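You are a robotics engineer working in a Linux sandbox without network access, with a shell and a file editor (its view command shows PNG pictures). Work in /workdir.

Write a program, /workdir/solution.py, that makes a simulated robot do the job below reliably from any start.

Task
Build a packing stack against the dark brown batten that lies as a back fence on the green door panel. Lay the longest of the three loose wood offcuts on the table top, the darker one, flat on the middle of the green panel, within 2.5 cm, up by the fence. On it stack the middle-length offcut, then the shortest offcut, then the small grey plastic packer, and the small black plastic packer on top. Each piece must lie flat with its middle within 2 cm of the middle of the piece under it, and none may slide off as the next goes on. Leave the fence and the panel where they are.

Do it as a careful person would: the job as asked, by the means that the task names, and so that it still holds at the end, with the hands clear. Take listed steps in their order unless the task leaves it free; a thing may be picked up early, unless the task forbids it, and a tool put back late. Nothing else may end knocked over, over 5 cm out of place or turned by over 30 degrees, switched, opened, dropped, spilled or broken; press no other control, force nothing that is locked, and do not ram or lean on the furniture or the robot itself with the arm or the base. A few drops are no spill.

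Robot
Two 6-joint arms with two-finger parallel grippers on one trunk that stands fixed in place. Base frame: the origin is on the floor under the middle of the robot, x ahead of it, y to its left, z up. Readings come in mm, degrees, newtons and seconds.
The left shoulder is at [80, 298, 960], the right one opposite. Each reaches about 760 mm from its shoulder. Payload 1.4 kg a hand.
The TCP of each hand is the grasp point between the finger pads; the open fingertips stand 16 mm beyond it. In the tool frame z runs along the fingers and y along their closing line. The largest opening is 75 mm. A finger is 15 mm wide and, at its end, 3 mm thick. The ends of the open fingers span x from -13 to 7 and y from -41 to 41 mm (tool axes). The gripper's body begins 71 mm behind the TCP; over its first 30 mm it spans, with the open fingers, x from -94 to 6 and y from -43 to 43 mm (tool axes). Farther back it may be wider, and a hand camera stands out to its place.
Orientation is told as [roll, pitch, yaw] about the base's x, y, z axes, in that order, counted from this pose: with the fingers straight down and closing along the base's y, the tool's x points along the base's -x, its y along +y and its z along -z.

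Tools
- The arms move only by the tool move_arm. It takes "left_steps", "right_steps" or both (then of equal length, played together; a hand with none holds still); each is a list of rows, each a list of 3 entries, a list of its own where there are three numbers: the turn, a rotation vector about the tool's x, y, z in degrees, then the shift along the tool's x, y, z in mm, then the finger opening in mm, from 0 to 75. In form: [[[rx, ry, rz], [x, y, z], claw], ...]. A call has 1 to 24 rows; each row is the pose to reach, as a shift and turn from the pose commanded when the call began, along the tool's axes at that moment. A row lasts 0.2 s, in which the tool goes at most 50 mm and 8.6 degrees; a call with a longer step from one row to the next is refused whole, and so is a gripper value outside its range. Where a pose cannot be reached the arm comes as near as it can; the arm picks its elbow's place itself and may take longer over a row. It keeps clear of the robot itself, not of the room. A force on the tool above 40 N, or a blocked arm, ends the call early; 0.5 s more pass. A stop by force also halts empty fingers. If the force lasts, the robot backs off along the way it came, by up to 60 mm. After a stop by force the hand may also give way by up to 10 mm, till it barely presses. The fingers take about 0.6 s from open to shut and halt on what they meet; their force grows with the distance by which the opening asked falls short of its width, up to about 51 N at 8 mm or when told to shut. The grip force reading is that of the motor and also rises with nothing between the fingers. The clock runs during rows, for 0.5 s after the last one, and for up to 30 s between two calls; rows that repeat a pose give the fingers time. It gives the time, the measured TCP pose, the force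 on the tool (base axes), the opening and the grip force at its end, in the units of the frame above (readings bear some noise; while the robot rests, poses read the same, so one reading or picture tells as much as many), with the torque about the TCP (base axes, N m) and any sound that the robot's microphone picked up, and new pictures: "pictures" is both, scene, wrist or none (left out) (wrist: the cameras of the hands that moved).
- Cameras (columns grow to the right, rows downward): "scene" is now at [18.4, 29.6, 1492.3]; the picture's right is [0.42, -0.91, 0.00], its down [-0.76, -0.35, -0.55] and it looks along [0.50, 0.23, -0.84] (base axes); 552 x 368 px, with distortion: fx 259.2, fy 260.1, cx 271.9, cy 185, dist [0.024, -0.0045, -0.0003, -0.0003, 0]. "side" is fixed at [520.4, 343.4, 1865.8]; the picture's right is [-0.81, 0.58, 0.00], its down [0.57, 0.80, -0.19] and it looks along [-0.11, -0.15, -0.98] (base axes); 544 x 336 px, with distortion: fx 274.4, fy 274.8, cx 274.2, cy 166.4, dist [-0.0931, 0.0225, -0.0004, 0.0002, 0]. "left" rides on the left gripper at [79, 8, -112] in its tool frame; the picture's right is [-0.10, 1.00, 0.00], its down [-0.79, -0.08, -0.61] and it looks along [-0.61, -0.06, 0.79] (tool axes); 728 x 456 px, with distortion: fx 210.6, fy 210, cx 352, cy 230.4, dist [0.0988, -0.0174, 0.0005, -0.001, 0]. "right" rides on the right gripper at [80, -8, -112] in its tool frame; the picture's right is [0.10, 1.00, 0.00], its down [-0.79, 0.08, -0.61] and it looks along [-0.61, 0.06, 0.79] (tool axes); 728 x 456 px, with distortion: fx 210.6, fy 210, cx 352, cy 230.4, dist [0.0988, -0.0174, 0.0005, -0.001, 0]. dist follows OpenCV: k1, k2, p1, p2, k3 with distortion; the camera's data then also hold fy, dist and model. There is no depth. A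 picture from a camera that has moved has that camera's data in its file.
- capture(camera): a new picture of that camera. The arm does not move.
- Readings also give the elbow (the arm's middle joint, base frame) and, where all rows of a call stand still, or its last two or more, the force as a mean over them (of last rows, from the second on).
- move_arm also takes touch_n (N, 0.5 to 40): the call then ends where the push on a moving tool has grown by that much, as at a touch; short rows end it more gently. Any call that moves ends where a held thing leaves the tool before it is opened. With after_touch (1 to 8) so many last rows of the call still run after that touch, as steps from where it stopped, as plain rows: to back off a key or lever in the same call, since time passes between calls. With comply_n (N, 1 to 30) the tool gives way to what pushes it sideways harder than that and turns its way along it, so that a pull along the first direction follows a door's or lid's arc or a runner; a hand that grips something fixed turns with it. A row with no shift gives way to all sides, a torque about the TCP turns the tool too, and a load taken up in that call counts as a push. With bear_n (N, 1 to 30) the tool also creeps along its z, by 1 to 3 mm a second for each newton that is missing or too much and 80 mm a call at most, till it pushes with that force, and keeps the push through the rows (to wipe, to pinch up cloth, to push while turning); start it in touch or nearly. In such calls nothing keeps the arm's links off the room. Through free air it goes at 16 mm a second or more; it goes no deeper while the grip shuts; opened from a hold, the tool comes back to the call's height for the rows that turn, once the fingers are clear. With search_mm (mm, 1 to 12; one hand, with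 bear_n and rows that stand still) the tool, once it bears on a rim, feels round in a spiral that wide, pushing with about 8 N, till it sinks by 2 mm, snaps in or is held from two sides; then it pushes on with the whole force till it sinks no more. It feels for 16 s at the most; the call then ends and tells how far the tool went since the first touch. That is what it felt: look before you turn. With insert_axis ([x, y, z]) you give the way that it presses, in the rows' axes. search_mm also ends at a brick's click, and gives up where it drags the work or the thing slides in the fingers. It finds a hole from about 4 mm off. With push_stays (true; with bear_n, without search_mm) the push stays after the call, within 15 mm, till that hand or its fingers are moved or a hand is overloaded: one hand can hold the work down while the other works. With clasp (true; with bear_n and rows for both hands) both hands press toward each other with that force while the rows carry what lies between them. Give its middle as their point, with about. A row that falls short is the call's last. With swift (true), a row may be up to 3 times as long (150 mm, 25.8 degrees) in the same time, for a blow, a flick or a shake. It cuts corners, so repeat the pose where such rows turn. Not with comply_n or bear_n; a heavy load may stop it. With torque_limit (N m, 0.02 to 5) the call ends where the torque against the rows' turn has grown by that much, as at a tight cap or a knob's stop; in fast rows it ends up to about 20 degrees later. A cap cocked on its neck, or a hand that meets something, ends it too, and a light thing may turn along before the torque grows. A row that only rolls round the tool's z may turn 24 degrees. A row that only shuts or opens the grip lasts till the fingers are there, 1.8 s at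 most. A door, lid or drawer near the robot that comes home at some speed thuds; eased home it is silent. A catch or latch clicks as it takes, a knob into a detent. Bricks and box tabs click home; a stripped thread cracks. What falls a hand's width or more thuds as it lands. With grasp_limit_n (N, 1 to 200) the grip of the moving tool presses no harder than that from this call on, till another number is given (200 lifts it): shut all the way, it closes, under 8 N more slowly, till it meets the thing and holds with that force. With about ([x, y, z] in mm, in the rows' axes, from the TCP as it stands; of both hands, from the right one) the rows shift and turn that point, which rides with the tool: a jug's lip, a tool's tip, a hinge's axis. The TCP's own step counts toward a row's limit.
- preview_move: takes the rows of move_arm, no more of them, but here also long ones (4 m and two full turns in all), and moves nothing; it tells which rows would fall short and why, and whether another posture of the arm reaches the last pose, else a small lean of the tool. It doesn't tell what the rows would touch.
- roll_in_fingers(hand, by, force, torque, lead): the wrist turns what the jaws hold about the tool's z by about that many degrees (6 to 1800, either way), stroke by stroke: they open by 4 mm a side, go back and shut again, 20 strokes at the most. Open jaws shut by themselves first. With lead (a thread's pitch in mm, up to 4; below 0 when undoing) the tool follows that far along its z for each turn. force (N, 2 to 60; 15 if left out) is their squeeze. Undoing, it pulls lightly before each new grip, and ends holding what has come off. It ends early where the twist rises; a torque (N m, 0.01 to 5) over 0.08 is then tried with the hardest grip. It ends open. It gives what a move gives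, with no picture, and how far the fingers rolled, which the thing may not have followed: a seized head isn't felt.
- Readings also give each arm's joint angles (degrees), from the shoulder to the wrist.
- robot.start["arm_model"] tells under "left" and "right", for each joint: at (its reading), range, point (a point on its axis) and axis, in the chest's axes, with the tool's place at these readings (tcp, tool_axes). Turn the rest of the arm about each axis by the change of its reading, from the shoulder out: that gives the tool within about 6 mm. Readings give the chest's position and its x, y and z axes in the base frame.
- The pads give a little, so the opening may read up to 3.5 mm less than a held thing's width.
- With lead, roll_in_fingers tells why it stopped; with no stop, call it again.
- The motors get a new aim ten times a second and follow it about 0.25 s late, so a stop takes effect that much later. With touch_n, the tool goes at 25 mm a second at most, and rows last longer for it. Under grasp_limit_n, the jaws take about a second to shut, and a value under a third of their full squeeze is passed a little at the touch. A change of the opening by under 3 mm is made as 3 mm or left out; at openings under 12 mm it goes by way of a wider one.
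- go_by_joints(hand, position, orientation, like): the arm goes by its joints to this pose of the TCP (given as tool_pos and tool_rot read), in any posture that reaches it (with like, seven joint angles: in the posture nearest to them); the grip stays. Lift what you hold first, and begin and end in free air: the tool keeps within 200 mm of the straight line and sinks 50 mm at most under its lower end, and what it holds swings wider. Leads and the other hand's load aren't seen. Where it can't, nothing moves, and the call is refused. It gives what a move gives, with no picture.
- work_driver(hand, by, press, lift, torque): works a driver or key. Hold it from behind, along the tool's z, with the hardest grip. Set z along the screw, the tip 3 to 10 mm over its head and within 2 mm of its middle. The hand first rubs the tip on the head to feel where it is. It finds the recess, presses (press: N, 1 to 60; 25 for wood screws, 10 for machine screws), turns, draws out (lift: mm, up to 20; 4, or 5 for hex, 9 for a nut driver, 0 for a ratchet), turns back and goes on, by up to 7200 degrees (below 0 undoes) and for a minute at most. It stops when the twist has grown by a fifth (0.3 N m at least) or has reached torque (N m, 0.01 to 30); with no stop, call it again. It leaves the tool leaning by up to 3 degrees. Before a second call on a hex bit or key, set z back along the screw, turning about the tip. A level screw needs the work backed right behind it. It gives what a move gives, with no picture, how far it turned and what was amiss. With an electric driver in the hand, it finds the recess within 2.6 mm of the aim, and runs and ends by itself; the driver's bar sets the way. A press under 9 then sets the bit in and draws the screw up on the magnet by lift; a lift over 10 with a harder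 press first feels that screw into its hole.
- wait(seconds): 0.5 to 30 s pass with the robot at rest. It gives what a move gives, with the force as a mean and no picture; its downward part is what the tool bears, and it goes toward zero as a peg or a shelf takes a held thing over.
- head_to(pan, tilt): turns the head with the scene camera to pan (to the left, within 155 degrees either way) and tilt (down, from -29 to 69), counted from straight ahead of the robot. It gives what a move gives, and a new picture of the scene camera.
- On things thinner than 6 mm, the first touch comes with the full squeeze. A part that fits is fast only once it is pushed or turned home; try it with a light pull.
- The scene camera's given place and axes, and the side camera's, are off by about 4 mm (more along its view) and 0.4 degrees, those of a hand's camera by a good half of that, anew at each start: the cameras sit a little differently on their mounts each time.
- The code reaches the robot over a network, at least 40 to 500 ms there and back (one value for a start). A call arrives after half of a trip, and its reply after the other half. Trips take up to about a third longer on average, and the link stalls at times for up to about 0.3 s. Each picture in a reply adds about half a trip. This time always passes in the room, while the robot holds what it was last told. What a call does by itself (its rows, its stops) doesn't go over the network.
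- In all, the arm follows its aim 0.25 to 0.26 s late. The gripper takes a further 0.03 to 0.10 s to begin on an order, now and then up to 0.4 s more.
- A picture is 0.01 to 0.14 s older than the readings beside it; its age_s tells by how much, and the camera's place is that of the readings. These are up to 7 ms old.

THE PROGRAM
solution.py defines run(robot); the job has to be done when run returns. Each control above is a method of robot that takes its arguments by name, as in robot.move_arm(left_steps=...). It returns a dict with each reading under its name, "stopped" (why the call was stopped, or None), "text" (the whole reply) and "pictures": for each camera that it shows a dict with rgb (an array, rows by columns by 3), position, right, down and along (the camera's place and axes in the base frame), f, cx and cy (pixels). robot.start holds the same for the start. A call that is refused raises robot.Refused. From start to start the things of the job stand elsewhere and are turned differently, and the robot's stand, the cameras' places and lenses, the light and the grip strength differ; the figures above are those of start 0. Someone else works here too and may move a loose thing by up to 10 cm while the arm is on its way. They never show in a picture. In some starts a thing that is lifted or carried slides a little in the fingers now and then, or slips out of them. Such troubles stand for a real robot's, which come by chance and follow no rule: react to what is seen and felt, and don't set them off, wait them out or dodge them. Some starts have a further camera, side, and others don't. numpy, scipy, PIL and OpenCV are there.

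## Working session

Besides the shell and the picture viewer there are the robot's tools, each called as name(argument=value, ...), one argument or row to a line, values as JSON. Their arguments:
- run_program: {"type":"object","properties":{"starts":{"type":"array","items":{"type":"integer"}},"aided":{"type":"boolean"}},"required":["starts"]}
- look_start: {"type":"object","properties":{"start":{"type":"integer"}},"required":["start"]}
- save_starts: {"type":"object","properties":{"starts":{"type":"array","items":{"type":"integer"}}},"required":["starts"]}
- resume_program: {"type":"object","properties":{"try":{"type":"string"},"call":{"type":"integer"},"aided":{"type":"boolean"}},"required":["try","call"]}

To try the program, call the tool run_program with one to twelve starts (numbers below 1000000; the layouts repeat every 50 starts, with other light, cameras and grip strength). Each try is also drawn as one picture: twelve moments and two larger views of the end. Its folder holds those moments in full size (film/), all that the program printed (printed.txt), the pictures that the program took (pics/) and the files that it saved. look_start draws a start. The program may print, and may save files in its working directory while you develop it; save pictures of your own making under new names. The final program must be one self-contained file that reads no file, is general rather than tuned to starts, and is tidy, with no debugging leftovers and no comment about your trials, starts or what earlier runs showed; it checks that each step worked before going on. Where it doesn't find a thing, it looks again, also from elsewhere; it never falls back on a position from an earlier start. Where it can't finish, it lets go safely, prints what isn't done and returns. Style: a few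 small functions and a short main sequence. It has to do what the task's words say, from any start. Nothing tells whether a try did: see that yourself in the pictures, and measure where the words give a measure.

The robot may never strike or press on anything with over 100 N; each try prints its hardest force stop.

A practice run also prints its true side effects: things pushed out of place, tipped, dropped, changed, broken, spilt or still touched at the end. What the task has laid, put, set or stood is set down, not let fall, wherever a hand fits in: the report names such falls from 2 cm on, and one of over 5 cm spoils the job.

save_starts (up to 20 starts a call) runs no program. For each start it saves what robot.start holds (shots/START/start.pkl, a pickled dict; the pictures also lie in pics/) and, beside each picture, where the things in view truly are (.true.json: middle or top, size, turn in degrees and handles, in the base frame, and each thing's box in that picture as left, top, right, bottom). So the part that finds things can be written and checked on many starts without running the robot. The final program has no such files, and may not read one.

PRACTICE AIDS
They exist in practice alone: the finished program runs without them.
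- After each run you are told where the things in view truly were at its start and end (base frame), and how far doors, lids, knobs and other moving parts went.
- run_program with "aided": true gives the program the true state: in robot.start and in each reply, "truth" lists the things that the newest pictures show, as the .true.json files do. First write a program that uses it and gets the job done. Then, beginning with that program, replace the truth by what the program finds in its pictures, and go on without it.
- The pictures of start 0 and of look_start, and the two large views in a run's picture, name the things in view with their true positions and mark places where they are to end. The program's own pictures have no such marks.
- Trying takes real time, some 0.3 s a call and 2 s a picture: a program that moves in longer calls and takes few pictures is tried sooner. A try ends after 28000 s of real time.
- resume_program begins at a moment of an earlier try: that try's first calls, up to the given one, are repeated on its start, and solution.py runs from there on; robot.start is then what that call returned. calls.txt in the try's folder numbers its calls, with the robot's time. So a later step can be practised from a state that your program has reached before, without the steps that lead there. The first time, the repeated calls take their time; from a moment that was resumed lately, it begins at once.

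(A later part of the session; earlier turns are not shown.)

```bash
cd /workdir/dev; cat move.py; cat tail.py
```

```text
def turn(axis, angle):
    return frame(turn=np.multiply.outer(angle, np.eye(3)[axis]))


def raised(T, height):
    return frame(np.multiply.outer(height, [0, 0, 1])) @ T


def apart(A, B):
    """Distance (mm) and angle (degrees) between two poses."""
    D = inv(A) @ B
    return np.linalg.norm(D[:3, 3]), np.degrees(Rot.from_matrix(D[:3, :3]).magnitude())


def between(A, B, mm):
    """Poses on the straight way from A to B, close enough together for one row each."""
    D = inv(A) @ B
    steps = int(max(np.divide(apart(A, B), [mm, min(mm / 4, 8)]))) + 1
    t = np.arange(1, steps + 1)[:, None] / steps
    return list(A @ frame(t * D[:3, 3], t * Rot.from_matrix(D[:3, :3]).as_rotvec(degrees=True)))


SHOULDER = {"left": np.array([60.0, 300, 960]), "right": np.array([60.0, -300, 960])}
UPPER, FORE, WRIST, HAND, OFFSET, KINK = 264.0, 252.3, 74.0, 166.3, 44.0, 13.7
FRICTION = np.array([0.12, 0.7, 0.35, 0.15, 0.15, 0.15])
LOWER_STOPS, UPPER_STOPS = np.array([[-140, -85, 14, -85, -86, -117], [140, 115, 155, 87, 86, 117]])


def joints(side, T, least_bend=0):
    """Azimuth, shoulder, elbow bend, wrist pitch, swing and roll for tool poses; the bend is the least out of reach."""
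    x, z = T[..., :3, 0], T[..., :3, 2]
    c = T[..., :3, 3] - OFFSET * x - HAND * z - SHOULDER[side]
    azimuth = np.arctan2(c[..., 1], c[..., 0])
    local = turn(2, -np.degrees(azimuth)) @ T
    lean, swing = np.arctan2(local[..., 0, 2], -local[..., 2, 2]), np.arcsin(local[..., 1, 2].clip(-1, 1))
    out, up = np.hypot(c[..., 0], c[..., 1]) - 20 - WRIST * np.sin(lean), c[..., 2] + WRIST * np.cos(lean)
    bend = np.arccos(((out ** 2 + up ** 2 - UPPER ** 2 - FORE ** 2) / (2 * UPPER * FORE)).clip(-1, np.cos(np.radians(least_bend))))
    shoulder = np.arctan2(out, up) - np.arctan2(FORE * np.sin(bend), UPPER + FORE * np.cos(bend))
    local = turn(1, np.degrees(lean)) @ local
    roll = np.arctan2(local[..., 0, 1], -local[..., 0, 0])
    return np.degrees(np.stack([azimuth, shoulder, bend, np.pi - lean - shoulder - bend - np.radians(KINK), swing, roll], -1))


def tool_at(side, q):
    azimuth, shoulder, bend, pitch, swing, roll = np.moveaxis(np.asarray(q, float), -1, 0)
    arm = frame(SHOULDER[side]) @ turn(2, azimuth) @ frame([20, 0, 0]) @ turn(1, shoulder) @ frame([0, 0, UPPER]) @ turn(1, bend) @ frame([0, 0, FORE])
    return arm @ turn(1, pitch + KINK) @ frame([0, 0, WRIST]) @ turn(0, -swing) @ turn(2, roll) @ frame([OFFSET, 0, HAND])


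def within_stops(side, T):
    return tool_at(side, joints(side, T, LOWER_STOPS[2]).clip(LOWER_STOPS, UPPER_STOPS))


def within_reach(side, T):
    """Tool poses, leaned outward about their TCP where the arm falls short of them otherwise."""
    for _ in range(30):
        q = joints(side, T)
        short = (q[..., 2] < LOWER_STOPS[2] + 6) | (q[..., 3] > UPPER_STOPS[3] - 2)
        if not short.any():
            break
        pivot = frame(T[..., :3, 3]) @ turn(2, q[..., 0])
        T = pivot @ turn(1, -1.0 * short) @ inv(pivot) @ T
    return within_stops(side, T)


class Hand:
    """One arm. It trails its command, and its readings are off by a bend of the wrist and a shift, which pictures measure."""

    def __init__(self, robot, side):
        self.robot, self.side, self.opening = robot, side, 75
        self.bend, self.shift = np.zeros((2, 3))
        self.read(robot.start)
        self.command = self.reading
        self.given_eye = self.eye = inv(self.reading) @ View(robot.start["pictures"][side]).T

    def read(self, reply):
        self.reading = frame(reply[self.side + "_tool_pos"], Rot.from_euler("xyz", reply[self.side + "_tool_rot"], degrees=True).as_rotvec(degrees=True)) @ turn(1, 180)
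        self.width = reply[self.side + "_gripper_width"]

    def from_wrist(self, T):
        return turn(2, joints(self.side, T)[..., 5]) @ frame([OFFSET, 0, HAND])

    def corrected(self, T, sign):
        """The true pose for a reading (sign 1), or the reading to expect at a true pose (sign -1)."""
        tool = self.from_wrist(T)
        return frame(sign * self.shift) @ T @ inv(tool) @ frame(turn=sign * self.bend) @ tool

    @property
    def pose(self):
        return self.corrected(self.reading, 1)

    @pose.setter
    def pose(self, true):
        tool = self.from_wrist(self.reading)
        self.bend = Rot.from_matrix((tool @ inv(self.reading) @ true @ inv(tool))[:3, :3]).as_rotvec(degrees=True)
        self.shift = self.shift + (true - self.pose)[:3, 3]

    def send(self, commands, mm=25, **options):
        """Run through commanded poses, as far as they can be reached."""
        rows = [self.command]
        for T in commands:
            rows += between(rows[-1], within_stops(self.side, T), mm)
        for first in range(1, len(rows), 24):
            steps = inv(self.command) @ np.array(rows[first:first + 24])
            steps = [[Rot.from_matrix(D[:3, :3]).as_rotvec(degrees=True).tolist(), D[:3, 3].tolist(), float(self.opening)] for D in steps]
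            reply = self.robot.move_arm(**{self.side + "_steps": steps}, **options)
            self.read(reply)
            self.command = rows[first:first + 24][-1]
            if reply["stopped"] or "out of reach" in reply["text"]:
                self.command = self.reading
                raise Trouble(f"the {self.side} arm stopped: {reply['stopped'] or 'out of reach'}")

    def nudge(self, goal, mm):
        """Go straight to a reading nearby. Each joint is led by what it trails now, or by its friction if it has to turn back."""
        now, goal = joints(self.side, np.array([self.reading, goal]))
        lead, way = joints(self.side, self.command) - now, goal - now
        lead += (FRICTION - np.sign(way) * lead).clip(0) * (way / 0.4).clip(-1, 1)
        self.send(tool_at(self.side, [now + lead, goal + lead]), mm)

    @property
    def reach(self):
        return np.linalg.norm(self.reading[:2, 3] - SHOULDER[self.side][:2])

    @property
    def bears(self):
        """Whether the tool stays farther above its command than friction explains."""
        return (self.reading - self.command)[2, 3] > 6 + self.reach / 55

    def settle(self, target, tolerance=2.0, tries=5, mm=12):
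        """Nudge the tool till it is at the target or rests on something."""
        for _ in range(tries):
            goal = within_reach(self.side, target @ inv(self.pose) @ self.reading)
            distance, angle = apart(self.reading, goal)
            note('settle', (self.pose - target)[:3, 3], angle, 'lead', (self.command - self.reading)[:3, 3])  #dbg
            if max(distance, 1.5 * angle) < tolerance or apart(self.command, self.reading)[0] > 35 or self.bears and self.pose[2, 3] > target[2, 3]:
                break
            self.nudge(goal, mm)

    def relax(self):
        """Stop pushing on anything."""
        self.send([self.reading])

    def rise(self, height):
        self.nudge(within_reach(self.side, raised(self.reading, height)), 10)

    def set_opening(self, opening):
        self.opening = opening
        self.send([self.command] * 3)

    def picture(self):
        view = View(self.robot.capture(camera=self.side)["pictures"][self.side])
        self.reading = view.T @ inv(self.given_eye)
        view.T = self.pose @ self.eye
        mask_hand(view, self.pose, self.width)
        return view

    def calibrate(self, views):
        """Find where the camera truly sits on the hand from its views of the open fingers."""
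        for view in views:
            view.T = self.eye
        edges = np.array([np.linspace(a, b, 24) * [1, side, 1] for side in (1, -1) for a, b in FINGER_EDGES])
        bare = [copy.copy(view) for view in views]
        for view in bare:
            view.clear = np.ones_like(view.clear)
        self.eye = inv(align(bare, frame(), edges, [2.2, 2.0, 2.2], axes=(0, 1, 2))) @ self.eye
        note('mount', (self.eye - self.given_eye)[:3, 3])  #dbg


import pickle as _pk, sys as _sys, traceback as _tb, time as _time
np.set_printoptions(precision=1, suppress=True, linewidth=200)
_LOG, _OUT, _SNAP, _T0 = [], [], [], _time.time()
_LIMIT = 7000
class _Stop(BaseException): pass
def note(*a):
    _OUT.append('[%d %.0f] ' % (len(_LOG), _Proxy.clock) + ' '.join('%.2f' % x if isinstance(x, (float, np.floating)) else str(x) for x in a))
    if _Proxy.echo: print(_OUT[-1])
class _Proxy:
    clock, echo = 0, False
    def __init__(s, robot): s._r, s.start, s.Refused = robot, robot.start, robot.Refused
    def __getattr__(s, n):
        def call(**k):
            if _time.time() - _T0 > _LIMIT or len(_LOG) > 900: raise _Stop()
            r = getattr(s._r, n)(**k)
            _Proxy.clock = r.get('clock', _Proxy.clock)
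            c = dict(r); c['pictures'] = {a: dict(p, rgb=cv2.imencode('.png', p['rgb'])[1]) for a, p in r['pictures'].items()}
            _LOG.append((n, k, c))
            if r['stopped']: note('STOPPED', r['stopped'])
            return r
        return call
_place = Job.place
def _snap(job, hand, view):
    v = _place(job, hand, view)
    _SNAP.append(dict(call=len(_LOG), side=hand.side, T=v.T.copy(), pose=hand.pose, reading=hand.reading, eye=hand.eye, width=hand.width, wood=v.wood, png=cv2.imencode('.png', v.rgb)[1], f=v.f, c=v.c, dist=v.dist,
                      panel=job.scene.panel, pieces=dict(job.scene.pieces), held=job.holder and (job.load, job.grip), truth=_LOG[-1][2].get('truth'), lo=job.scene.bench.lo))
    return v
Job.place = _snap
_first = Plan.first_move
_SCENES = []
def _keep(plan):
    sc = copy.copy(plan.scene); sc.pieces = dict(sc.pieces); sc.seen_in = {}; sc.bench = copy.copy(sc.bench)
    sc.bench.total = sc.bench.weight = None; sc.bench.map = np.float16(sc.bench.map)
    _SCENES.append(dict(call=len(_LOG), name=plan.name, scene=dict(vars(sc), bench=vars(sc.bench)), hands=[(h.side, h.bend, h.shift) for h in plan.hands]))
    return _first(plan)
Plan.first_move = _keep
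_run = run
def run(robot):
    try: _run(_Proxy(robot))
    except BaseException: note(_tb.format_exc()); print(_tb.format_exc()[-200:])
    finally:
        note('real time', _time.time() - _T0)
        _pk.dump((robot.start, _LOG), open('log.pkl', 'wb')); _pk.dump(_SNAP, open('snap.pkl', 'wb')); _pk.dump(_SCENES, open('scenes.pkl', 'wb')); open('notes.txt', 'w').write('\n'.join(_OUT))
```

```bash
cd /workdir/dev; sed -n 1,330p job.py
```

```text
ORDER = ["long offcut", "middle offcut", "short offcut", "grey packer", "black packer"]
KINDS = dict(zip(ORDER, [OAK, PLY, PINE, PACKER, PACKER]), block=BLOCK)
ON_EDGE = {name: name + " on edge" for name in ORDER[:3]}
KINDS |= {ON_EDGE[name]: Kind(tuple(KINDS[name].size[k] for k in (0, 2, 1)), KINDS[name].tint) for name in ON_EDGE}
SURE = dict.fromkeys(KINDS, 0.75) | {"block": 0.55}
PAD = frame([2, 0, -9])
FINGER = [(15, -7, 4), (4, -14, 7), (-8, -22, 9), (-20, -30, 13), (-32, -38, 19), (-56, -48, 29)]
BODY = np.concatenate([(outline(size, count) + middle).reshape(-1, 3) for size, count, middle in [
    ((116, 100, 40), 4, (-44, 0, -86)), ((50, 56, 50), 2, (80, 0, -118)), ((110, 110, 130), 3, (-44, 0, -200))]])
GRID_LO, GRID = np.array([-200.0, -1000]), (800, 1000)
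LEANS = frame(turn=[[a, 0, 0] for a in (0, 3, -3, 6, -6, 10, -10, 15, -15)] + [[0, a, 0] for a in (3, -3, 7, -7)])
Move = namedtuple("Move", "cost hand grip end")


def hand_cloud(opening):
    """Points on the outside of the hand, in the tool frame."""
    fingers = [(x, side * (opening / 2 + y), z) for side in (1, -1) for z, back, thick in FINGER for x in (back, 5) for y in (0, thick)]
    return np.concatenate([fingers, BODY])


def sole(kind):
    return np.array([[x, y, -0.5] for x in np.linspace(-0.5, 0.5, 21) for y in (-0.5, 0, 0.5)]) * kind.size


def on_edge(kind):
    return kind.size[2] > kind.size[1]


def on_bench(T, kind):
    return T[2, 3] < TABLE + kind.size[2] / 2 + 2


def height_under(heights, points):
    i, j = np.moveaxis(((points[..., :2] - GRID_LO) / RES + 0.5).astype(int).clip(0, np.array(GRID) - 1), -1, 0)
    return heights[i, j]


def clearance(heights, poses, cloud, sag=0):
    """How far the lowest of the points stays above what lies under it, for each pose."""
    points = apply(poses, cloud)
    return (points[..., 2] - sag - height_under(heights, points)).min(-1)


def grips_for(kind):
    """Tool poses, in a piece's frame, that take it across its width; with the cost of each."""
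    length, _, height = kind.size
    along, flip, tilt = (a.ravel() for a in np.meshgrid([0, -0.22, 0.22], [0, 180], [-30, -20, -10, 0, 10, 20, 30, 37, 43]))
    tips = 7 * np.cos(np.radians(tilt)) + 6 * np.sin(np.radians(abs(tilt)))
    place = frame(np.c_[along * length, 0 * along, tips + (2 if kind is PACKER else 4) - height / 2])
    return place @ turn(2, flip) @ turn(1, 180 - tilt) @ PAD, 5 * abs(along) + (tilt / 28) ** 2


def presses_for(kind, toward, ways):
    """Tool poses, in a piece's frame, that point the shut fingers along `toward` and hook its far edge or rest on its middle.

    With them comes the cost of each for drawing the piece in each of the given directions."""
    hook, flip, tilt = (a.ravel() for a in np.meshgrid([1, 0], [90, -90], [10, 25, 35, 43, 50, 56]))
    side = round(toward / 90)
    tip = np.outer(hook, [kind.size[side % 2] / 2 + 8, 0, 2 - kind.size[2]]) + [0, 0, kind.size[2] / 2]
    pointing = np.where(hook, 90 * side, toward)
    askew = abs((ways[:, None] - pointing) % 360 - 180)
    costs = (tilt / 45) ** 2 + np.where(hook, (askew / 25) ** 4, 3 + (askew / 70) ** 2)
    return turn(2, pointing) @ frame(tip) @ turn(1, 180 - tilt) @ turn(2, flip) @ frame([1, 0, -15]), np.where(hook & ((askew > 40) | on_edge(kind)), np.inf, costs)


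def gripped(T):
    """A piece's pose in the tool frame once the fingers have centred and squared it."""
    T = frame(turn=np.degrees(np.cross(T[:3, 1], [0, np.sign(T[1, 1]), 0]))) @ T
    T[1, 3] = 0
    return T


def strain(hand, tools):
    """A cost that grows as the joints near their stops, and is infinite beyond them."""
    q = joints(hand.side, hand.corrected(tools, -1))
    room = np.minimum(q - LOWER_STOPS, UPPER_STOPS - q) / [10, 10, 26, 10, 10, 14]
    return np.where(room.min(-1) > 0, 6 * ((1 - room).clip(0) ** 2).sum(-1), np.inf)


def options(hand, heights, kind, spots, grips, slacks, leans=LEANS[:1], give=2.5, sag=0):
    """For a piece at each spot and each grip on it: the cost, and the best tool pose and finger opening.

    The piece may lean, which rocks an edge of it up; `give` is the rock in mm that costs one unit.
    `sag` is the slope by which the hand sinks behind its fingertips when it presses."""
    leaned = spots @ leans[:, None]
    rock = abs(leans[:, None, 2, :2]) @ kind.size[:2] / 2
    tools = raised(leaned, rock)[:, :, None] @ grips
    costs = (rock[..., None] / give) ** 2 + strain(hand, tools)
    openings, todo = np.zeros(costs.shape), np.isfinite(costs)
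    for opening, price in slacks:
        free, cloud = todo.copy(), hand_cloud(opening)
        free[todo] = clearance(heights, tools[todo], cloud, sag * (15 - cloud[:, 2])) > -3
        costs[free] += price
        openings[free], todo[free] = opening, False
    costs[todo] = np.inf
    best = (costs.argmin(0), *np.indices(costs.shape[1:]))
    return costs[best], tools[best], openings[best]


class Scene:
    """What lies where, in the frame of the bench's map."""

    def __init__(self, head):
        self.panel = find_panel(head)
        self.bench = Bench(head, self.panel)
        self.pieces, self.seen_in = {}, {}
        self.learn(head)

    def learn(self, view):
        if view.placed:
            self.bench.learn(view, self.boxes())

    def boxes(self, without=None):
        return [(self.panel @ P, size) for P, size in PANEL_PARTS] + [(T, KINDS[n].size) for n, T in self.pieces.items() if n != without]

    def find_others(self, head):
        """Mark where pots, tins and the like hide the bench."""
        self.bench.grain(head, self.boxes())
        self.others = cv2.morphologyEx(np.uint8(head.other), cv2.MORPH_OPEN, np.ones((20, 20)))

    def find_all(self, views):
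        """Search fresh views for the pieces that are missing, and check the known ones against them."""
        self.find_missing(views)
        for name in sorted(self.pieces, key=lambda n: -self.pieces[n][2, 3]):
            if self.topmost(name) == name:
                self.pieces[name], score = fit_piece(views, self.pieces[name], KINDS[name], self.boxes(name))
                note('check', name, self.pieces[name][:3, 3], score)  #dbg
                if score < SURE[name]:
                    del self.pieces[name]
                    self.find_missing(views)
        self.seen_in |= dict.fromkeys(self.pieces, views)
        self.tell_packers(views)
        self.find_others(views[0])

    def find_missing(self, views):
        """Search for the pieces that are missing, the plainest to see first."""
        for name in ["grey packer", "black packer", "short offcut", "block", "long offcut", "middle offcut"]:
            if not self.known(name):
                score, form, T = self.search(views, name)
                note('find_all', form, T[:3, 3], heading(T), np.degrees(np.arccos(T[2, 2].clip(0, 1))), score)  #dbg
                if score > SURE[form]:
                    self.pieces[form] = T

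    def search(self, views, name):
        """The likeness, form and pose of the best match. A piece that was seen before may have fallen onto something, or onto its edge."""
        fell, found = name in ORDER and name in self.seen_in, []
        tops = {TABLE + 8, TABLE + PANEL[2]} | {round(T[2, 3] + size[2] / 2) for T, size in self.boxes() if T[2, 3] > TABLE + 20}
        for form in [name, ON_EDGE[name]] if fell and name in ON_EDGE else [name]:
            for level in [TABLE] + sorted(tops) * fell:
                found += [(score * (self.trust(views[0], T, KINDS[form]) if fell else 1), form, T) for T, score in self.matches(views, form, level)]
                best = max(found, key=lambda f: f[0])
                if best[0] > 1.2:
                    return best
        return best

    def matches(self, views, name, level):
        """Likely poses of a piece on a level, with their likeness: anywhere on the bench, or higher up near the panel."""
        kind, others, middle = KINDS[name], self.boxes(), self.panel[:2, 3]
        lo, hi = (self.bench.lo, self.bench.hi - [110, 0]) if level == TABLE else (np.maximum(middle - 200, self.bench.lo + 30), middle + 200)
        for T in candidates(views, kind, level, lo, hi, [box for box in others if box[0][2, 3] > level]):
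            for spread in ((4, 4, 3), (5, 5, 3), (2, 2, 1)) * (level > TABLE):
                T = self.at_rest(name, fit_piece(views, T, kind, others, spread)[0])
            yield fit_piece(views, T, kind, others)

    def trust(self, head, T, kind):
        """How far to trust a match: not at all where the bench shows bare, and less where the piece's twin lies."""
        if on_bench(T, kind) and self.bench.shows_bare(head, (T, kind.size), self.boxes()) > 0.75:
            return 0
        return 0.65 if any(KINDS[n] is kind and np.linalg.norm((P - T)[:2, 3]) < 25 for n, P in self.pieces.items()) else 1

    def at_rest(self, name, T):
        """The pose in which a piece at this place and heading rests on what lies under it."""
        kind, flat = KINDS[name], frame([*T[:2, 3], 0], [0, 0, heading(T)])
        points = sole(kind) * [0.95, 0.85, 1]
        ground = height_under(self.heights(name, 0), apply(flat, points))
        z, dx, dy = linprog([1, 0, 0], -np.c_[np.ones(len(points)), points[:, :2]], -ground, bounds=[(0, None), (-1, 1), (-1, 1)]).x
        return flat @ frame([0, 0, z], np.degrees(np.arctan([dy, -dx, 0])) * (ground.max() > z + 1)) @ frame([0, 0, kind.size[2] / 2])

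    def tell_packers(self, views):
        """The grey packer shows lighter and a little greener than the black one."""
        grey, black = ORDER[3:]
        if grey not in self.pieces or black not in self.pieces or self.lies_right(grey):
            return
        legs = np.array([apply(self.pieces[n], [[x, y, 5] for x in range(-28, 29, 4) for y in (-12, 12)]) for n in (grey, black)])
        shades = [np.median(view.at(view.log, view.project(legs)), axis=1) @ [-4.67, 10.33, -4.67]
                  for view in views if view.shows(legs, self.boxes()).mean(1).min() > 0.8]
        note('shades', [round(float(a - b), 2) for a, b in shades])  #dbg
        if sum(a - b for a, b in shades) < 0:
            self.pieces[grey], self.pieces[black] = self.pieces[black], self.pieces[grey]

    def spot(self, view, name, least, limit=np.inf, reach=120):
        """Bring a piece's pose up to date from a view. It has to show with the least likeness, within the limit of where it was."""
        kind, old, others = KINDS[name], self.pieces[name], self.boxes(name)
        views = self.seen_in[name][-5:] + [view]
        T = fit_piece(views, old, kind, others, (3, 2, 1.5) if len(views) > 1 else (5, 3, 2))[0]
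        found = [(T, fit_piece([view], T, kind, others, (1, 1, 0.5))[1], views)]
        if on_bench(old, kind):
            for T in candidates([view], kind, TABLE, old[:2, 3] - reach, old[:2, 3] + reach, others):
                T, score = fit_piece([view], T, kind, others)
                if np.linalg.norm((T - found[0][0])[:2, 3]) > 15 or abs(T[:3, 0] @ old[:3, 1]) > 0.15:
                    score *= 1 - self.bench.shows_bare(view, (T, kind.size), self.boxes() if len(views) > 1 else others)
                    found.append((T, score - 0.2, [view]))
        T, score, self.seen_in[name] = max(found, key=lambda f: f[1])
        note('spot', name, (T - old)[:3, 3], heading(T), [round(float(f[1]), 2) for f in found])  #dbg
        if score < least or np.linalg.norm((T - old)[:3, 3]) > limit:
            raise Trouble(f"the {name} is not where it should be")
        self.pieces[name] = T @ turn(2, 180 * (T[:3, 0] @ old[:3, 0] < 0))
        self.learn(view)

    def heights(self, without, margin, walls=True):
        """A map of how high things stand, each grown by a margin in mm."""
        heights = np.full(GRID, TABLE, np.float32)
        i, j = np.rint((self.bench.lo - GRID_LO) / RES).astype(int)
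        k, m = np.add(self.others.shape, [i, j])
        heights[i:k, j:m] = TABLE + 70.0 * self.others
        heights[k - 65:] = TABLE + 135
        if walls:
            heights[:, m:] = TABLE + 900
        for top, corners in sorted(((c[:, 2].max(), c) for c in (apply(T, outline(size, 2, 0)).reshape(-1, 3) for T, size in self.boxes(without))),
                                   key=lambda box: box[0]):
            cv2.fillConvexPoly(heights, cv2.convexHull(np.rint((corners[:, 1::-1] - GRID_LO[::-1]) / RES).astype(np.int32)), float(top))
        return cv2.dilate(heights, cv2.getStructuringElement(cv2.MORPH_ELLIPSE, (int(margin / RES) * 2 + 1,) * 2))

    def bare(self, name, spots, margin):
        """Which of the spots are free bench top for a piece."""
        inside = apply(spots, sole(KINDS[name]))[..., :2].min(-2) > self.bench.lo - 10
        return (clearance(self.heights(name, margin), spots, sole(KINDS[name])) > -1) & inside.all(-1)

    def goals(self, name):
        """Poses in which a piece lies right on the stack, with the cost of each."""
        place = ORDER.index(name)
        under = self.pieces[ORDER[place - 1]] if place else self.panel @ frame([0, 4, 0])
        level = TABLE + PANEL[2] + sum(KINDS[n].size[2] for n in ORDER[:place])
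        shift, flip = (a.ravel() for a in np.meshgrid([0, -6, 6], [0, 180]))
        middle = frame([*under[:2, 3], level + KINDS[name].size[2] / 2], [0, 0, heading(under)])
        return middle @ frame(np.outer(shift, [1, 0, 0])) @ turn(2, flip), abs(shift) / 1.5

    def lies_right(self, name):
        """Whether a piece and all before it lie flat and square on the middle of what is under them."""
        place = ORDER.index(name)
        if name not in self.pieces or place and not self.lies_right(ORDER[place - 1]):
            return False
        off = inv(self.goals(name)[0][0]) @ self.pieces[name]
        return np.hypot(off[0, 3], 1.5 * off[1, 3]) < 13 and abs(off[2, 3]) < 3 and abs(off[0, 0]) > 0.98 and off[2, 2] > 0.998

    def known(self, name):
        return name in self.pieces or ON_EDGE.get(name) in self.pieces

    def missing(self):
        return [name for name in ORDER if not self.known(name)]

    def topmost(self, name):
        """The highest of the pieces that are piled on this one, or else this one."""
        half = np.divide(KINDS[name].size, 2)
        for other in sorted(set(self.pieces) - {name, "block"}):
            points = apply(inv(self.pieces[name]) @ self.pieces[other], sole(KINDS[other]))
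            if self.pieces[other][2, 3] > self.pieces[name][2, 3] + 5 and (abs(points - [0, 0, half[2]]) < [*half[:2] - 4, 7]).all(1).any():
                return self.topmost(other)
        return name


class Plan:
    """The cheapest way to get a piece onto the stack: at once, by way of a free spot, or after sliding it nearer."""

    def __init__(self, scene, hands, name, due, doubt):
        self.scene, self.hands, self.name, self.kind, self.due, self.doubt = scene, hands, name, KINDS[name], due, doubt
        self.heights, self.roomy = scene.heights(name, 2), scene.heights(name, 8)
        self.tight, width = self.heights + 4 * (self.heights > TABLE), self.kind.size[1]
        self.wide, self.narrow = [(width + 28, 0), (width + 17, 0.8), (width + 9, 3)], [(width + 16, 0), (width + 9, 0.2), (width + 4, 1)]
        self.grips, self.prices = grips_for(self.kind)

    def taking(self, hand, spots, grips, leans=LEANS[:1]):
        return options(hand, self.tight, self.kind, spots, grips, self.wide, leans, self.kind.size[2] / 10)

    def putting(self, hand, spots, grips, leans=LEANS[:1]):
        return options(hand, self.heights, self.kind, spots, grips, self.narrow, leans)

    def pressing(self, hand, spots, grips, leans=None):
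        return options(hand, self.roomy, self.kind, spots, grips, [(0, 0)], sag=0.1)

    def stacking(self, hand, grips):
        """For each grip, the cost of laying the piece on the stack, and the pose to lay it in."""
        if not self.due:
            return np.full(len(grips), np.inf), [None]
        goals, prices = self.scene.goals(self.name)
        costs = self.putting(hand, goals, grips, LEANS)[0] + prices[:, None]
        return costs.min(0), goals[costs.argmin(0)]

    def prepare(self):
        """Scatter free spots over the bench; for each grip, find the cost of going on with the piece in hand."""
        bench, z = self.scene.bench, TABLE + self.kind.size[2] / 2
        places = np.random.default_rng(self.doubt).uniform([*bench.lo + 30, z, 0], [min(bench.lo[0] + 450, 680), bench.hi[1], z, 360], (4000, 4))
        spots = frame(places[:, :3]) @ turn(2, places[:, 3])
        self.spots = spots[self.scene.bare(self.name, spots, 24)][:700]
        direct = {hand: self.stacking(hand, self.grips)[0] + self.prices for hand in self.hands}
        there = {hand: self.taking(hand, self.spots, self.grips)[0] for hand in self.hands}
        self.rest = 7 + np.min([(there[hand] + (direct[hand] if self.due else 0)).min(1) for hand in self.hands], axis=0)
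        self.rest += np.linalg.norm((self.spots - self.scene.pieces[self.name])[:, :2, 3], axis=1) / 200
        self.onward = {hand: np.minimum(direct[hand], (there[hand] + self.rest[:, None]).min(0, initial=np.inf) + self.prices) for hand in self.hands}

    def first_move(self):
        self.prepare()
        now, moves = self.scene.pieces[self.name], []
        for hand in self.hands:
            costs = self.taking(hand, now[None], self.grips, LEANS[:7])[0][0] + self.onward[hand] + RNG.uniform(0, self.doubt, len(self.grips))
            moves.append(Move(costs.min(), hand, self.grips[costs.argmin()], None))
        if on_edge(self.kind):
            moves = list(self.slides(now, heading(now) + np.array([90, -90]), np.array([0, 45])))
        elif min(move.cost for move in moves) > (6 if on_bench(now, self.kind) else 60):
            moves += self.slides(now, np.arange(0, 360, 15), np.arange(0, 201, 20))
        note('moves', self.name, [(round(float(m.cost), 1), m.hand.side, m.end is not None) for m in moves])  #dbg
        return min(moves, key=lambda move: move.cost)

    def slides(self, now, ways, length):
        """Each hand's best way to draw the piece straight along, in one of the given directions and by one of the lengths."""
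        ends = frame(turn(2, ways)[:, None, :3, 0] * length[:, None]) @ now
        ends, free = ends.reshape(-1, 4, 4), np.ones(ends.shape[:2], bool)
        free[:, 1:] = self.scene.bare(self.name, ends, 6).reshape(free.shape)[:, 1:]
        rest = np.min([(self.taking(hand, ends, self.grips, LEANS[:3])[0] + self.onward[hand]).min(1) for hand in self.hands], axis=0)
        for hand in self.hands:
            out = apply(inv(now), SHOULDER[hand.side])
            presses, prices = presses_for(self.kind, np.degrees(np.arctan2(-out[1], -out[0])), ways - heading(now))
            costs = self.pressing(hand, ends, presses)[0].reshape(free.shape + (-1,)) + prices[:, None] + RNG.uniform(0, self.doubt, len(presses))
            costs = np.maximum.accumulate(np.where(free[..., None], costs, np.inf), axis=1) + 4 + length[:, None] / 100
            nearer = 40 + np.linalg.norm(ends[:, :2, 3] - SHOULDER[hand.side][:2], axis=1) / 10
            costs[:, 0] = np.inf
            costs = costs.reshape(len(ends), -1) + (np.minimum(rest, nearer) + ~self.scene.bare(self.name, ends, 16))[:, None]
            end, press = np.unravel_index(costs.argmin(), costs.shape)
```

```bash
cd /workdir/dev; sed -n 331,620p job.py
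```

```text
            yield Move(costs.min(), hand, presses[press], ends[end])

    def destination(self, hand, grip):
        """Where a piece held in this grip goes next: onto the stack, or to a free spot."""
        cost, goal = self.stacking(hand, grip[None])
        if cost[0] > 7:
            self.prepare()
            costs = self.putting(hand, self.spots, grip[None], LEANS[:5])[0][:, 0] + np.minimum(self.rest, 60)
            if costs.min() <= cost[0]:
                return self.spots[costs.argmin()]
        return goal[0]


class Job:
    def __init__(self, robot):
        self.robot = robot
        self.hands = [Hand(robot, side) for side in SHOULDER]
        self.scene = self.holder = self.load = self.grip = self.handled = None
        self.surveys, self.setbacks, self.close_views = 0, 0, []
        self.begun = self.surveyed = False

    def attempt(self, action, tries=1):
        """Run an action till it goes through; gives whether it did."""
        for _ in range(tries):
            try:
                action()
                return True
            except (Trouble, self.robot.Refused) as trouble:
                print(trouble)
                note('TROUBLE', trouble)  #dbg
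        return False

    def look(self, hand):
        return self.place(hand, hand.picture())

    def place(self, hand, view):
        """Place a hand's picture by the bench's grain, which tells where the hand truly is."""
        boxes = self.scene.boxes()
        for reach, spread in ((24, [6, 6, 5, 2.5, 2.5, 2.5]), (6, [2, 2, 2, .8, .8, .8]), (3, [1, 1, 1, .4, .4, .4])):
            match = self.scene.bench.register(view, boxes, hand.pose[:3, 3], reach, spread)
        note('look', hand.side, match, hand.pose[:3, 3], (view.T @ inv(hand.eye) - hand.pose)[:3, 3], (view.T @ inv(hand.eye) - hand.reading)[:3, 3], apart(view.T @ inv(hand.eye), hand.reading)[1])  #dbg
        if match > 0.15:
            hand.pose = view.T @ inv(hand.eye)
        view.T, view.placed = hand.pose @ hand.eye, match > 0.25
        return view

    def travel(self, hand, target, mm=30):
        """Go to a pose by the joints, just high enough over what lies on the way and clear of the wall."""
        cloud = hand_cloud(max(hand.opening, hand.width))
        if self.holder is hand:
            cloud = np.concatenate([cloud, apply(inv(self.grip), sole(KINDS[self.load]))])
        start, target = hand.pose, within_reach(hand.side, target)
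        ends = joints(hand.side, np.array([start, target]))
        path = tool_at(hand.side, np.linspace(*ends, int(abs(ends[1] - ends[0]).max() / 2) + 3))
        path[:, 2, 3] = np.linspace(start[2, 3], target[2, 3], len(path))
        path = within_reach(hand.side, path)
        if self.scene:
            def smooth(need):
                return uniform_filter1d(maximum_filter1d(need.clip(0), 7), 5)
            path[:, 1, 3] -= smooth(apply(path, cloud)[..., 1].max(1) + 20 - self.scene.bench.hi[1])
            path[:, 2, 3] += smooth(34 - clearance(self.scene.heights(self.load, 24, walls=False), path, cloud))
        hand.send(within_reach(hand.side, hand.corrected(np.array([*path[::2], path[-1], target]), -1)), mm)

    def park(self, hand):
        """Lift a hand clear and fold its arm out of the head's view."""
        if joints(hand.side, hand.reading)[1] > -25:
            hand.rise(50)
            self.travel(hand, tool_at(hand.side, [5 * np.sign(SHOULDER[hand.side][1]), -35, 82, 45, 0, 0]), 40)

    def survey(self):
        """Look over the whole bench with the head and both hands, each time from other places, and find everything on it."""
        inward = (0, 110, -50)[self.surveys % 3]
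        self.surveys += 1
        for hand in self.hands:
            self.park(hand)
        head = View(self.robot.head_to(pan=inward / 10, tilt=58)["pictures"]["scene"])
        first = not self.begun
        scene = self.scene = Scene(head) if first else self.scene
        scene.find_others(head)
        views = [head if first else self.place_head(head)]
        for hand in self.hands:
            hand.opening, shots = 75, []
            for x, z in ((300, 1070), (470, 1050)):
                self.travel(hand, frame([x, np.sign(SHOULDER[hand.side][1]) * (264 - inward), z], [0, 160, 0]), 40)
                shots.append((hand.picture(), hand.reading))
            if hand.eye is hand.given_eye:
                hand.calibrate([view for view, _ in shots])
            for view, hand.reading in shots:
                view.T = hand.pose @ hand.eye
                views.append(self.place(hand, view))
                if first:
                    scene.learn(view)
            self.park(hand)
        views += [] if first else self.close_views
        scene.panel = fit(views, scene.panel, PANEL_PARTS, [3, 3, 1], scene.boxes()[2:])
        scene.find_all(views)
        if first:
            scene.bench.total = scene.bench.weight = 0
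            for view in views:
                scene.learn(view)
        self.surveyed = True
        note('panel', scene.panel[:3, 3], heading(scene.panel), 'bench', scene.bench.lo, scene.bench.hi)  #dbg

    def place_head(self, view):
        for reach in (8, 3):
            self.scene.bench.register(view, self.scene.boxes(), view.T[:3, 3], reach, [2, 2, 2, .3, .3, .3])
        return view

    def approach(self, name, move, aim):
        """Bring the hand just over a piece, looking on the way that the piece stays put. Gives the pose to go down to."""
        hand, (_, width, thickness) = move.hand, KINDS[name].size

        def aimed():
            cost, tool, opening = (a[0, 0] for a in aim(hand, self.scene.pieces[name][None], move.grip[None], LEANS[:7]))
            note('aim', cost, tool[:3, 3], opening)  #dbg
            if not np.isfinite(cost):
                raise Trouble(f"no room to reach the {name}")
            hand.opening = opening
            return tool

        self.travel(hand, raised(aimed(), thickness + 50))
        for height in (22, 7):
            self.scene.spot(self.look(hand), name, 0.45, 14)
            tool = aimed()
            hand.settle(raised(tool, thickness + height), 2.5 if hand.opening > width + 12 else 1.5)
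        return tool

    def take(self, name, move, plan):
        """Grip a piece, with the fingertips just off what it lies on, and lift it."""
        hand, kind, tool = move.hand, KINDS[name], self.approach(name, move, plan.taking)
        hand.settle(raised(tool, 3), 3, 2, 8)
        T, view = self.scene.pieces[name], self.look(hand)
        if view.placed:
            self.scene.spot(view, name, 0.25, 10)
        hand.settle(raised(tool, 0 if on_bench(T, kind) else 1.5), 1.5, 4, 8)
        note('grasp at', (hand.pose - tool)[:3, 3], apart(hand.pose, tool)[1])  #dbg
        if (hand.pose - tool)[2, 3] > kind.size[2] / 2:
            raise Trouble(f"the fingers do not get down beside the {name}")
        if on_bench(T, kind):
            hand.relax()
        hand.set_opening(0)
        note('width', hand.width)  #dbg
        if not -5 < hand.width - kind.size[1] < 3:
            raise Trouble(f"the fingers missed the {name}")
        self.holder, self.load, self.grip, self.setbacks = hand, name, inv(gripped(inv(hand.pose) @ T)), 0
        hand.rise(30)

    def look_at_load(self):
        """Look with the hand that holds a piece, and note whether the piece has sunk or tipped in the fingers."""
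        hand, name, kind = self.holder, self.load, KINDS[self.load]
        if hand.width < kind.size[1] - 8:
            raise Trouble(f"the {name} slipped out")
        self.scene.pieces[name] = hand.pose @ inv(self.grip)
        view = self.look(hand)
        T = hand.pose @ inv(self.grip)
        (_, stayed), (F, slid) = (fit_piece([view], T, kind, (), spread, (2, 4)) for spread in ((0.4, 0.3), (3, 3)))
        note('load', (inv(T) @ F)[2, 3], Rot.from_matrix((inv(T) @ F)[:3, :3]).as_rotvec(degrees=True)[1], stayed, slid)  #dbg
        self.scene.pieces[name] = F if slid > max(stayed + 0.25, 0.7) and F[2, 3] < T[2, 3] + 2 else T
        self.grip = inv(self.scene.pieces[name]) @ hand.pose
        self.scene.learn(view)

    def put(self, plan):
        """Carry the held piece to the stack, or to a spot where it can be taken anew, and set it down."""
        hand, name = self.holder, self.load
        self.look_at_load()
        end = plan.destination(hand, self.grip)
        note('destination', end[:3, 3], heading(end))  #dbg

        def aimed():
            cost, tool, opening = (a[0, 0] for a in plan.putting(hand, end[None], self.grip[None], LEANS))
            note('aim', cost, tool[:3, 3], opening)  #dbg
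            if not np.isfinite(cost):
                raise Trouble(f"no room to lay the {name} down")
            return tool, opening

        def off():
            return np.linalg.norm((hand.pose - tool)[:2, 3])

        above = max(30 - clearance(self.scene.heights(name, 24), end, sole(KINDS[name])), 38)
        self.travel(hand, raised(aimed()[0], min(above, 65)), 22)
        for heights in ((min(above, 65) - 12, 18), (6,)):
            self.look_at_load()
            tool, opening = aimed()
            for height in heights:
                hand.settle(raised(tool, height), 1.8 if height < 20 else 4)
                if off() > 7:
                    raise Trouble(f"the {name} does not get over its place")
        hand.settle(tool, 1.5, 3, 6)
        note('release at', (hand.pose - tool)[:3, 3], apart(hand.pose, tool)[1], hand.bears)  #dbg
        if (hand.pose - tool)[2, 3] > 15:
            raise Trouble(f"the {name} does not get down to its place")
        self.scene.pieces[name] = frame([*(hand.pose @ inv(self.grip))[:2, 3], end[2, 3]], [0, 0, heading(end)])
        self.scene.seen_in[name] = []
        self.release(opening)
        self.scene.spot(self.look(hand), name, 0.55, 30)
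        note('LAID', name, self.scene.pieces[name][:3, 3], self.scene.lies_right(name))  #dbg

    def release(self, opening):
        hand, self.holder, self.load = self.holder, None, None
        hand.relax()
        hand.set_opening(opening)
        hand.rise(65)

    def slide(self, name, move, plan):
        """Press the shut fingertips on a piece and draw it along. That rolls a piece on edge over."""
        hand, tool = move.hand, self.approach(name, move, plan.pressing)
        start = self.scene.pieces[name]
        way, level = (move.end - start)[:3, 3], start[2, 3] + max(KINDS[name].size[2] / 2 + 4, 14)
        hand.send([raised(hand.command, level - hand.pose[2, 3] - hand.reach ** 2 / 12000)], 8)
        note('pressed', (hand.pose - tool)[:3, 3], 'way', way, 'lead', (hand.command - hand.reading)[:3, 3])  #dbg
        for _ in range(2):
            hand.send([frame((way - (hand.pose - tool)[:3, 3]) * [1, 1, 0]) @ hand.command], 10)
        note('pulled', (hand.pose - tool)[:3, 3], apart(hand.pose, tool)[1])  #dbg
        self.scene.pieces[name], self.scene.seen_in[name] = frame([*(hand.pose - tool)[:2, 3], 0]) @ start, []
        hand.relax()
        hand.rise(80)
        if on_edge(KINDS[name]):
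            del self.scene.pieces[name]
        else:
            self.scene.spot(self.look(hand), name, 0.8, reach=max(120, np.linalg.norm(way) + 20))

    def step(self, due, doubt):
        """Do the next thing toward getting the piece that is due onto the stack. With none due, look the stack over."""
        if self.holder:
            return self.put(Plan(self.scene, self.hands, self.load, self.load == due and self.setbacks < 2, doubt))
        self.handled = None
        if not (due and self.scene) or self.scene.missing():
            self.survey()
            if self.scene.missing():
                raise Trouble(f"the {self.scene.missing()[0]} is nowhere in sight")
            return None
        name = self.scene.topmost(next((form for form in ON_EDGE.values() if form in self.scene.pieces), due))
        self.handled, self.close_views, self.surveyed = name, [], False
        plan = Plan(self.scene, self.hands, name, name == due, doubt)
        move = plan.first_move()
        if not np.isfinite(move.cost):
            raise Trouble(f"no way to reach the {name}")
        self.begun = True
        for hand in self.hands:
            if hand is not move.hand:
                self.park(hand)
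        return (self.take if move.end is None else self.slide)(name, move, plan)

    def recover(self):
        """After trouble: keep hold of what is still held, or else forget where the piece was; back away and look at the place."""
        self.setbacks += 1
        if self.holder and self.holder.width < KINDS[self.load].size[1] - 8:
            self.holder = self.load = None
        if self.handled and not self.holder:
            self.scene.pieces.pop(self.handled, None)
        for hand in self.hands:
            if hand.pose[2, 3] < TABLE + 170:
                hand.relax()
                if hand is not self.holder and hand.width > hand.opening + 5:
                    hand.set_opening(min(hand.width + 8, 75))
                hand.rise(np.clip(TABLE + 120 - hand.pose[2, 3], 30, 90))
                if self.scene and not self.holder:
                    self.close_views = [self.look(hand)]

    def leave(self):
        """Set down what is still held, and take the hands away."""
        if self.holder:
            hand, kind = self.holder, KINDS[self.load]
            hand.settle(raised(hand.pose, -clearance(self.scene.heights(self.load, 0), hand.pose @ inv(self.grip), sole(kind))))
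            self.release(kind.size[1] + 12)
        for hand in self.hands:
            self.park(hand)

    @property
    def due(self):
        """The first piece that does not yet lie right."""
        return next((name for name in ORDER if not (self.scene and self.scene.lies_right(name))), None)


def run(robot):
    job, troubles = Job(robot), Counter()
    for _ in range(70):
        due = job.due
        if due is None and job.surveyed or troubles[due] > 8:
            break
        if not job.attempt(lambda: job.step(due, troubles[due])):
            troubles[due] += 1
            job.attempt(job.recover, 3)
    job.attempt(job.leave, 3)
    print(f"Not done: the {job.due} and what goes on it." if job.due else "The stack is built.")
```

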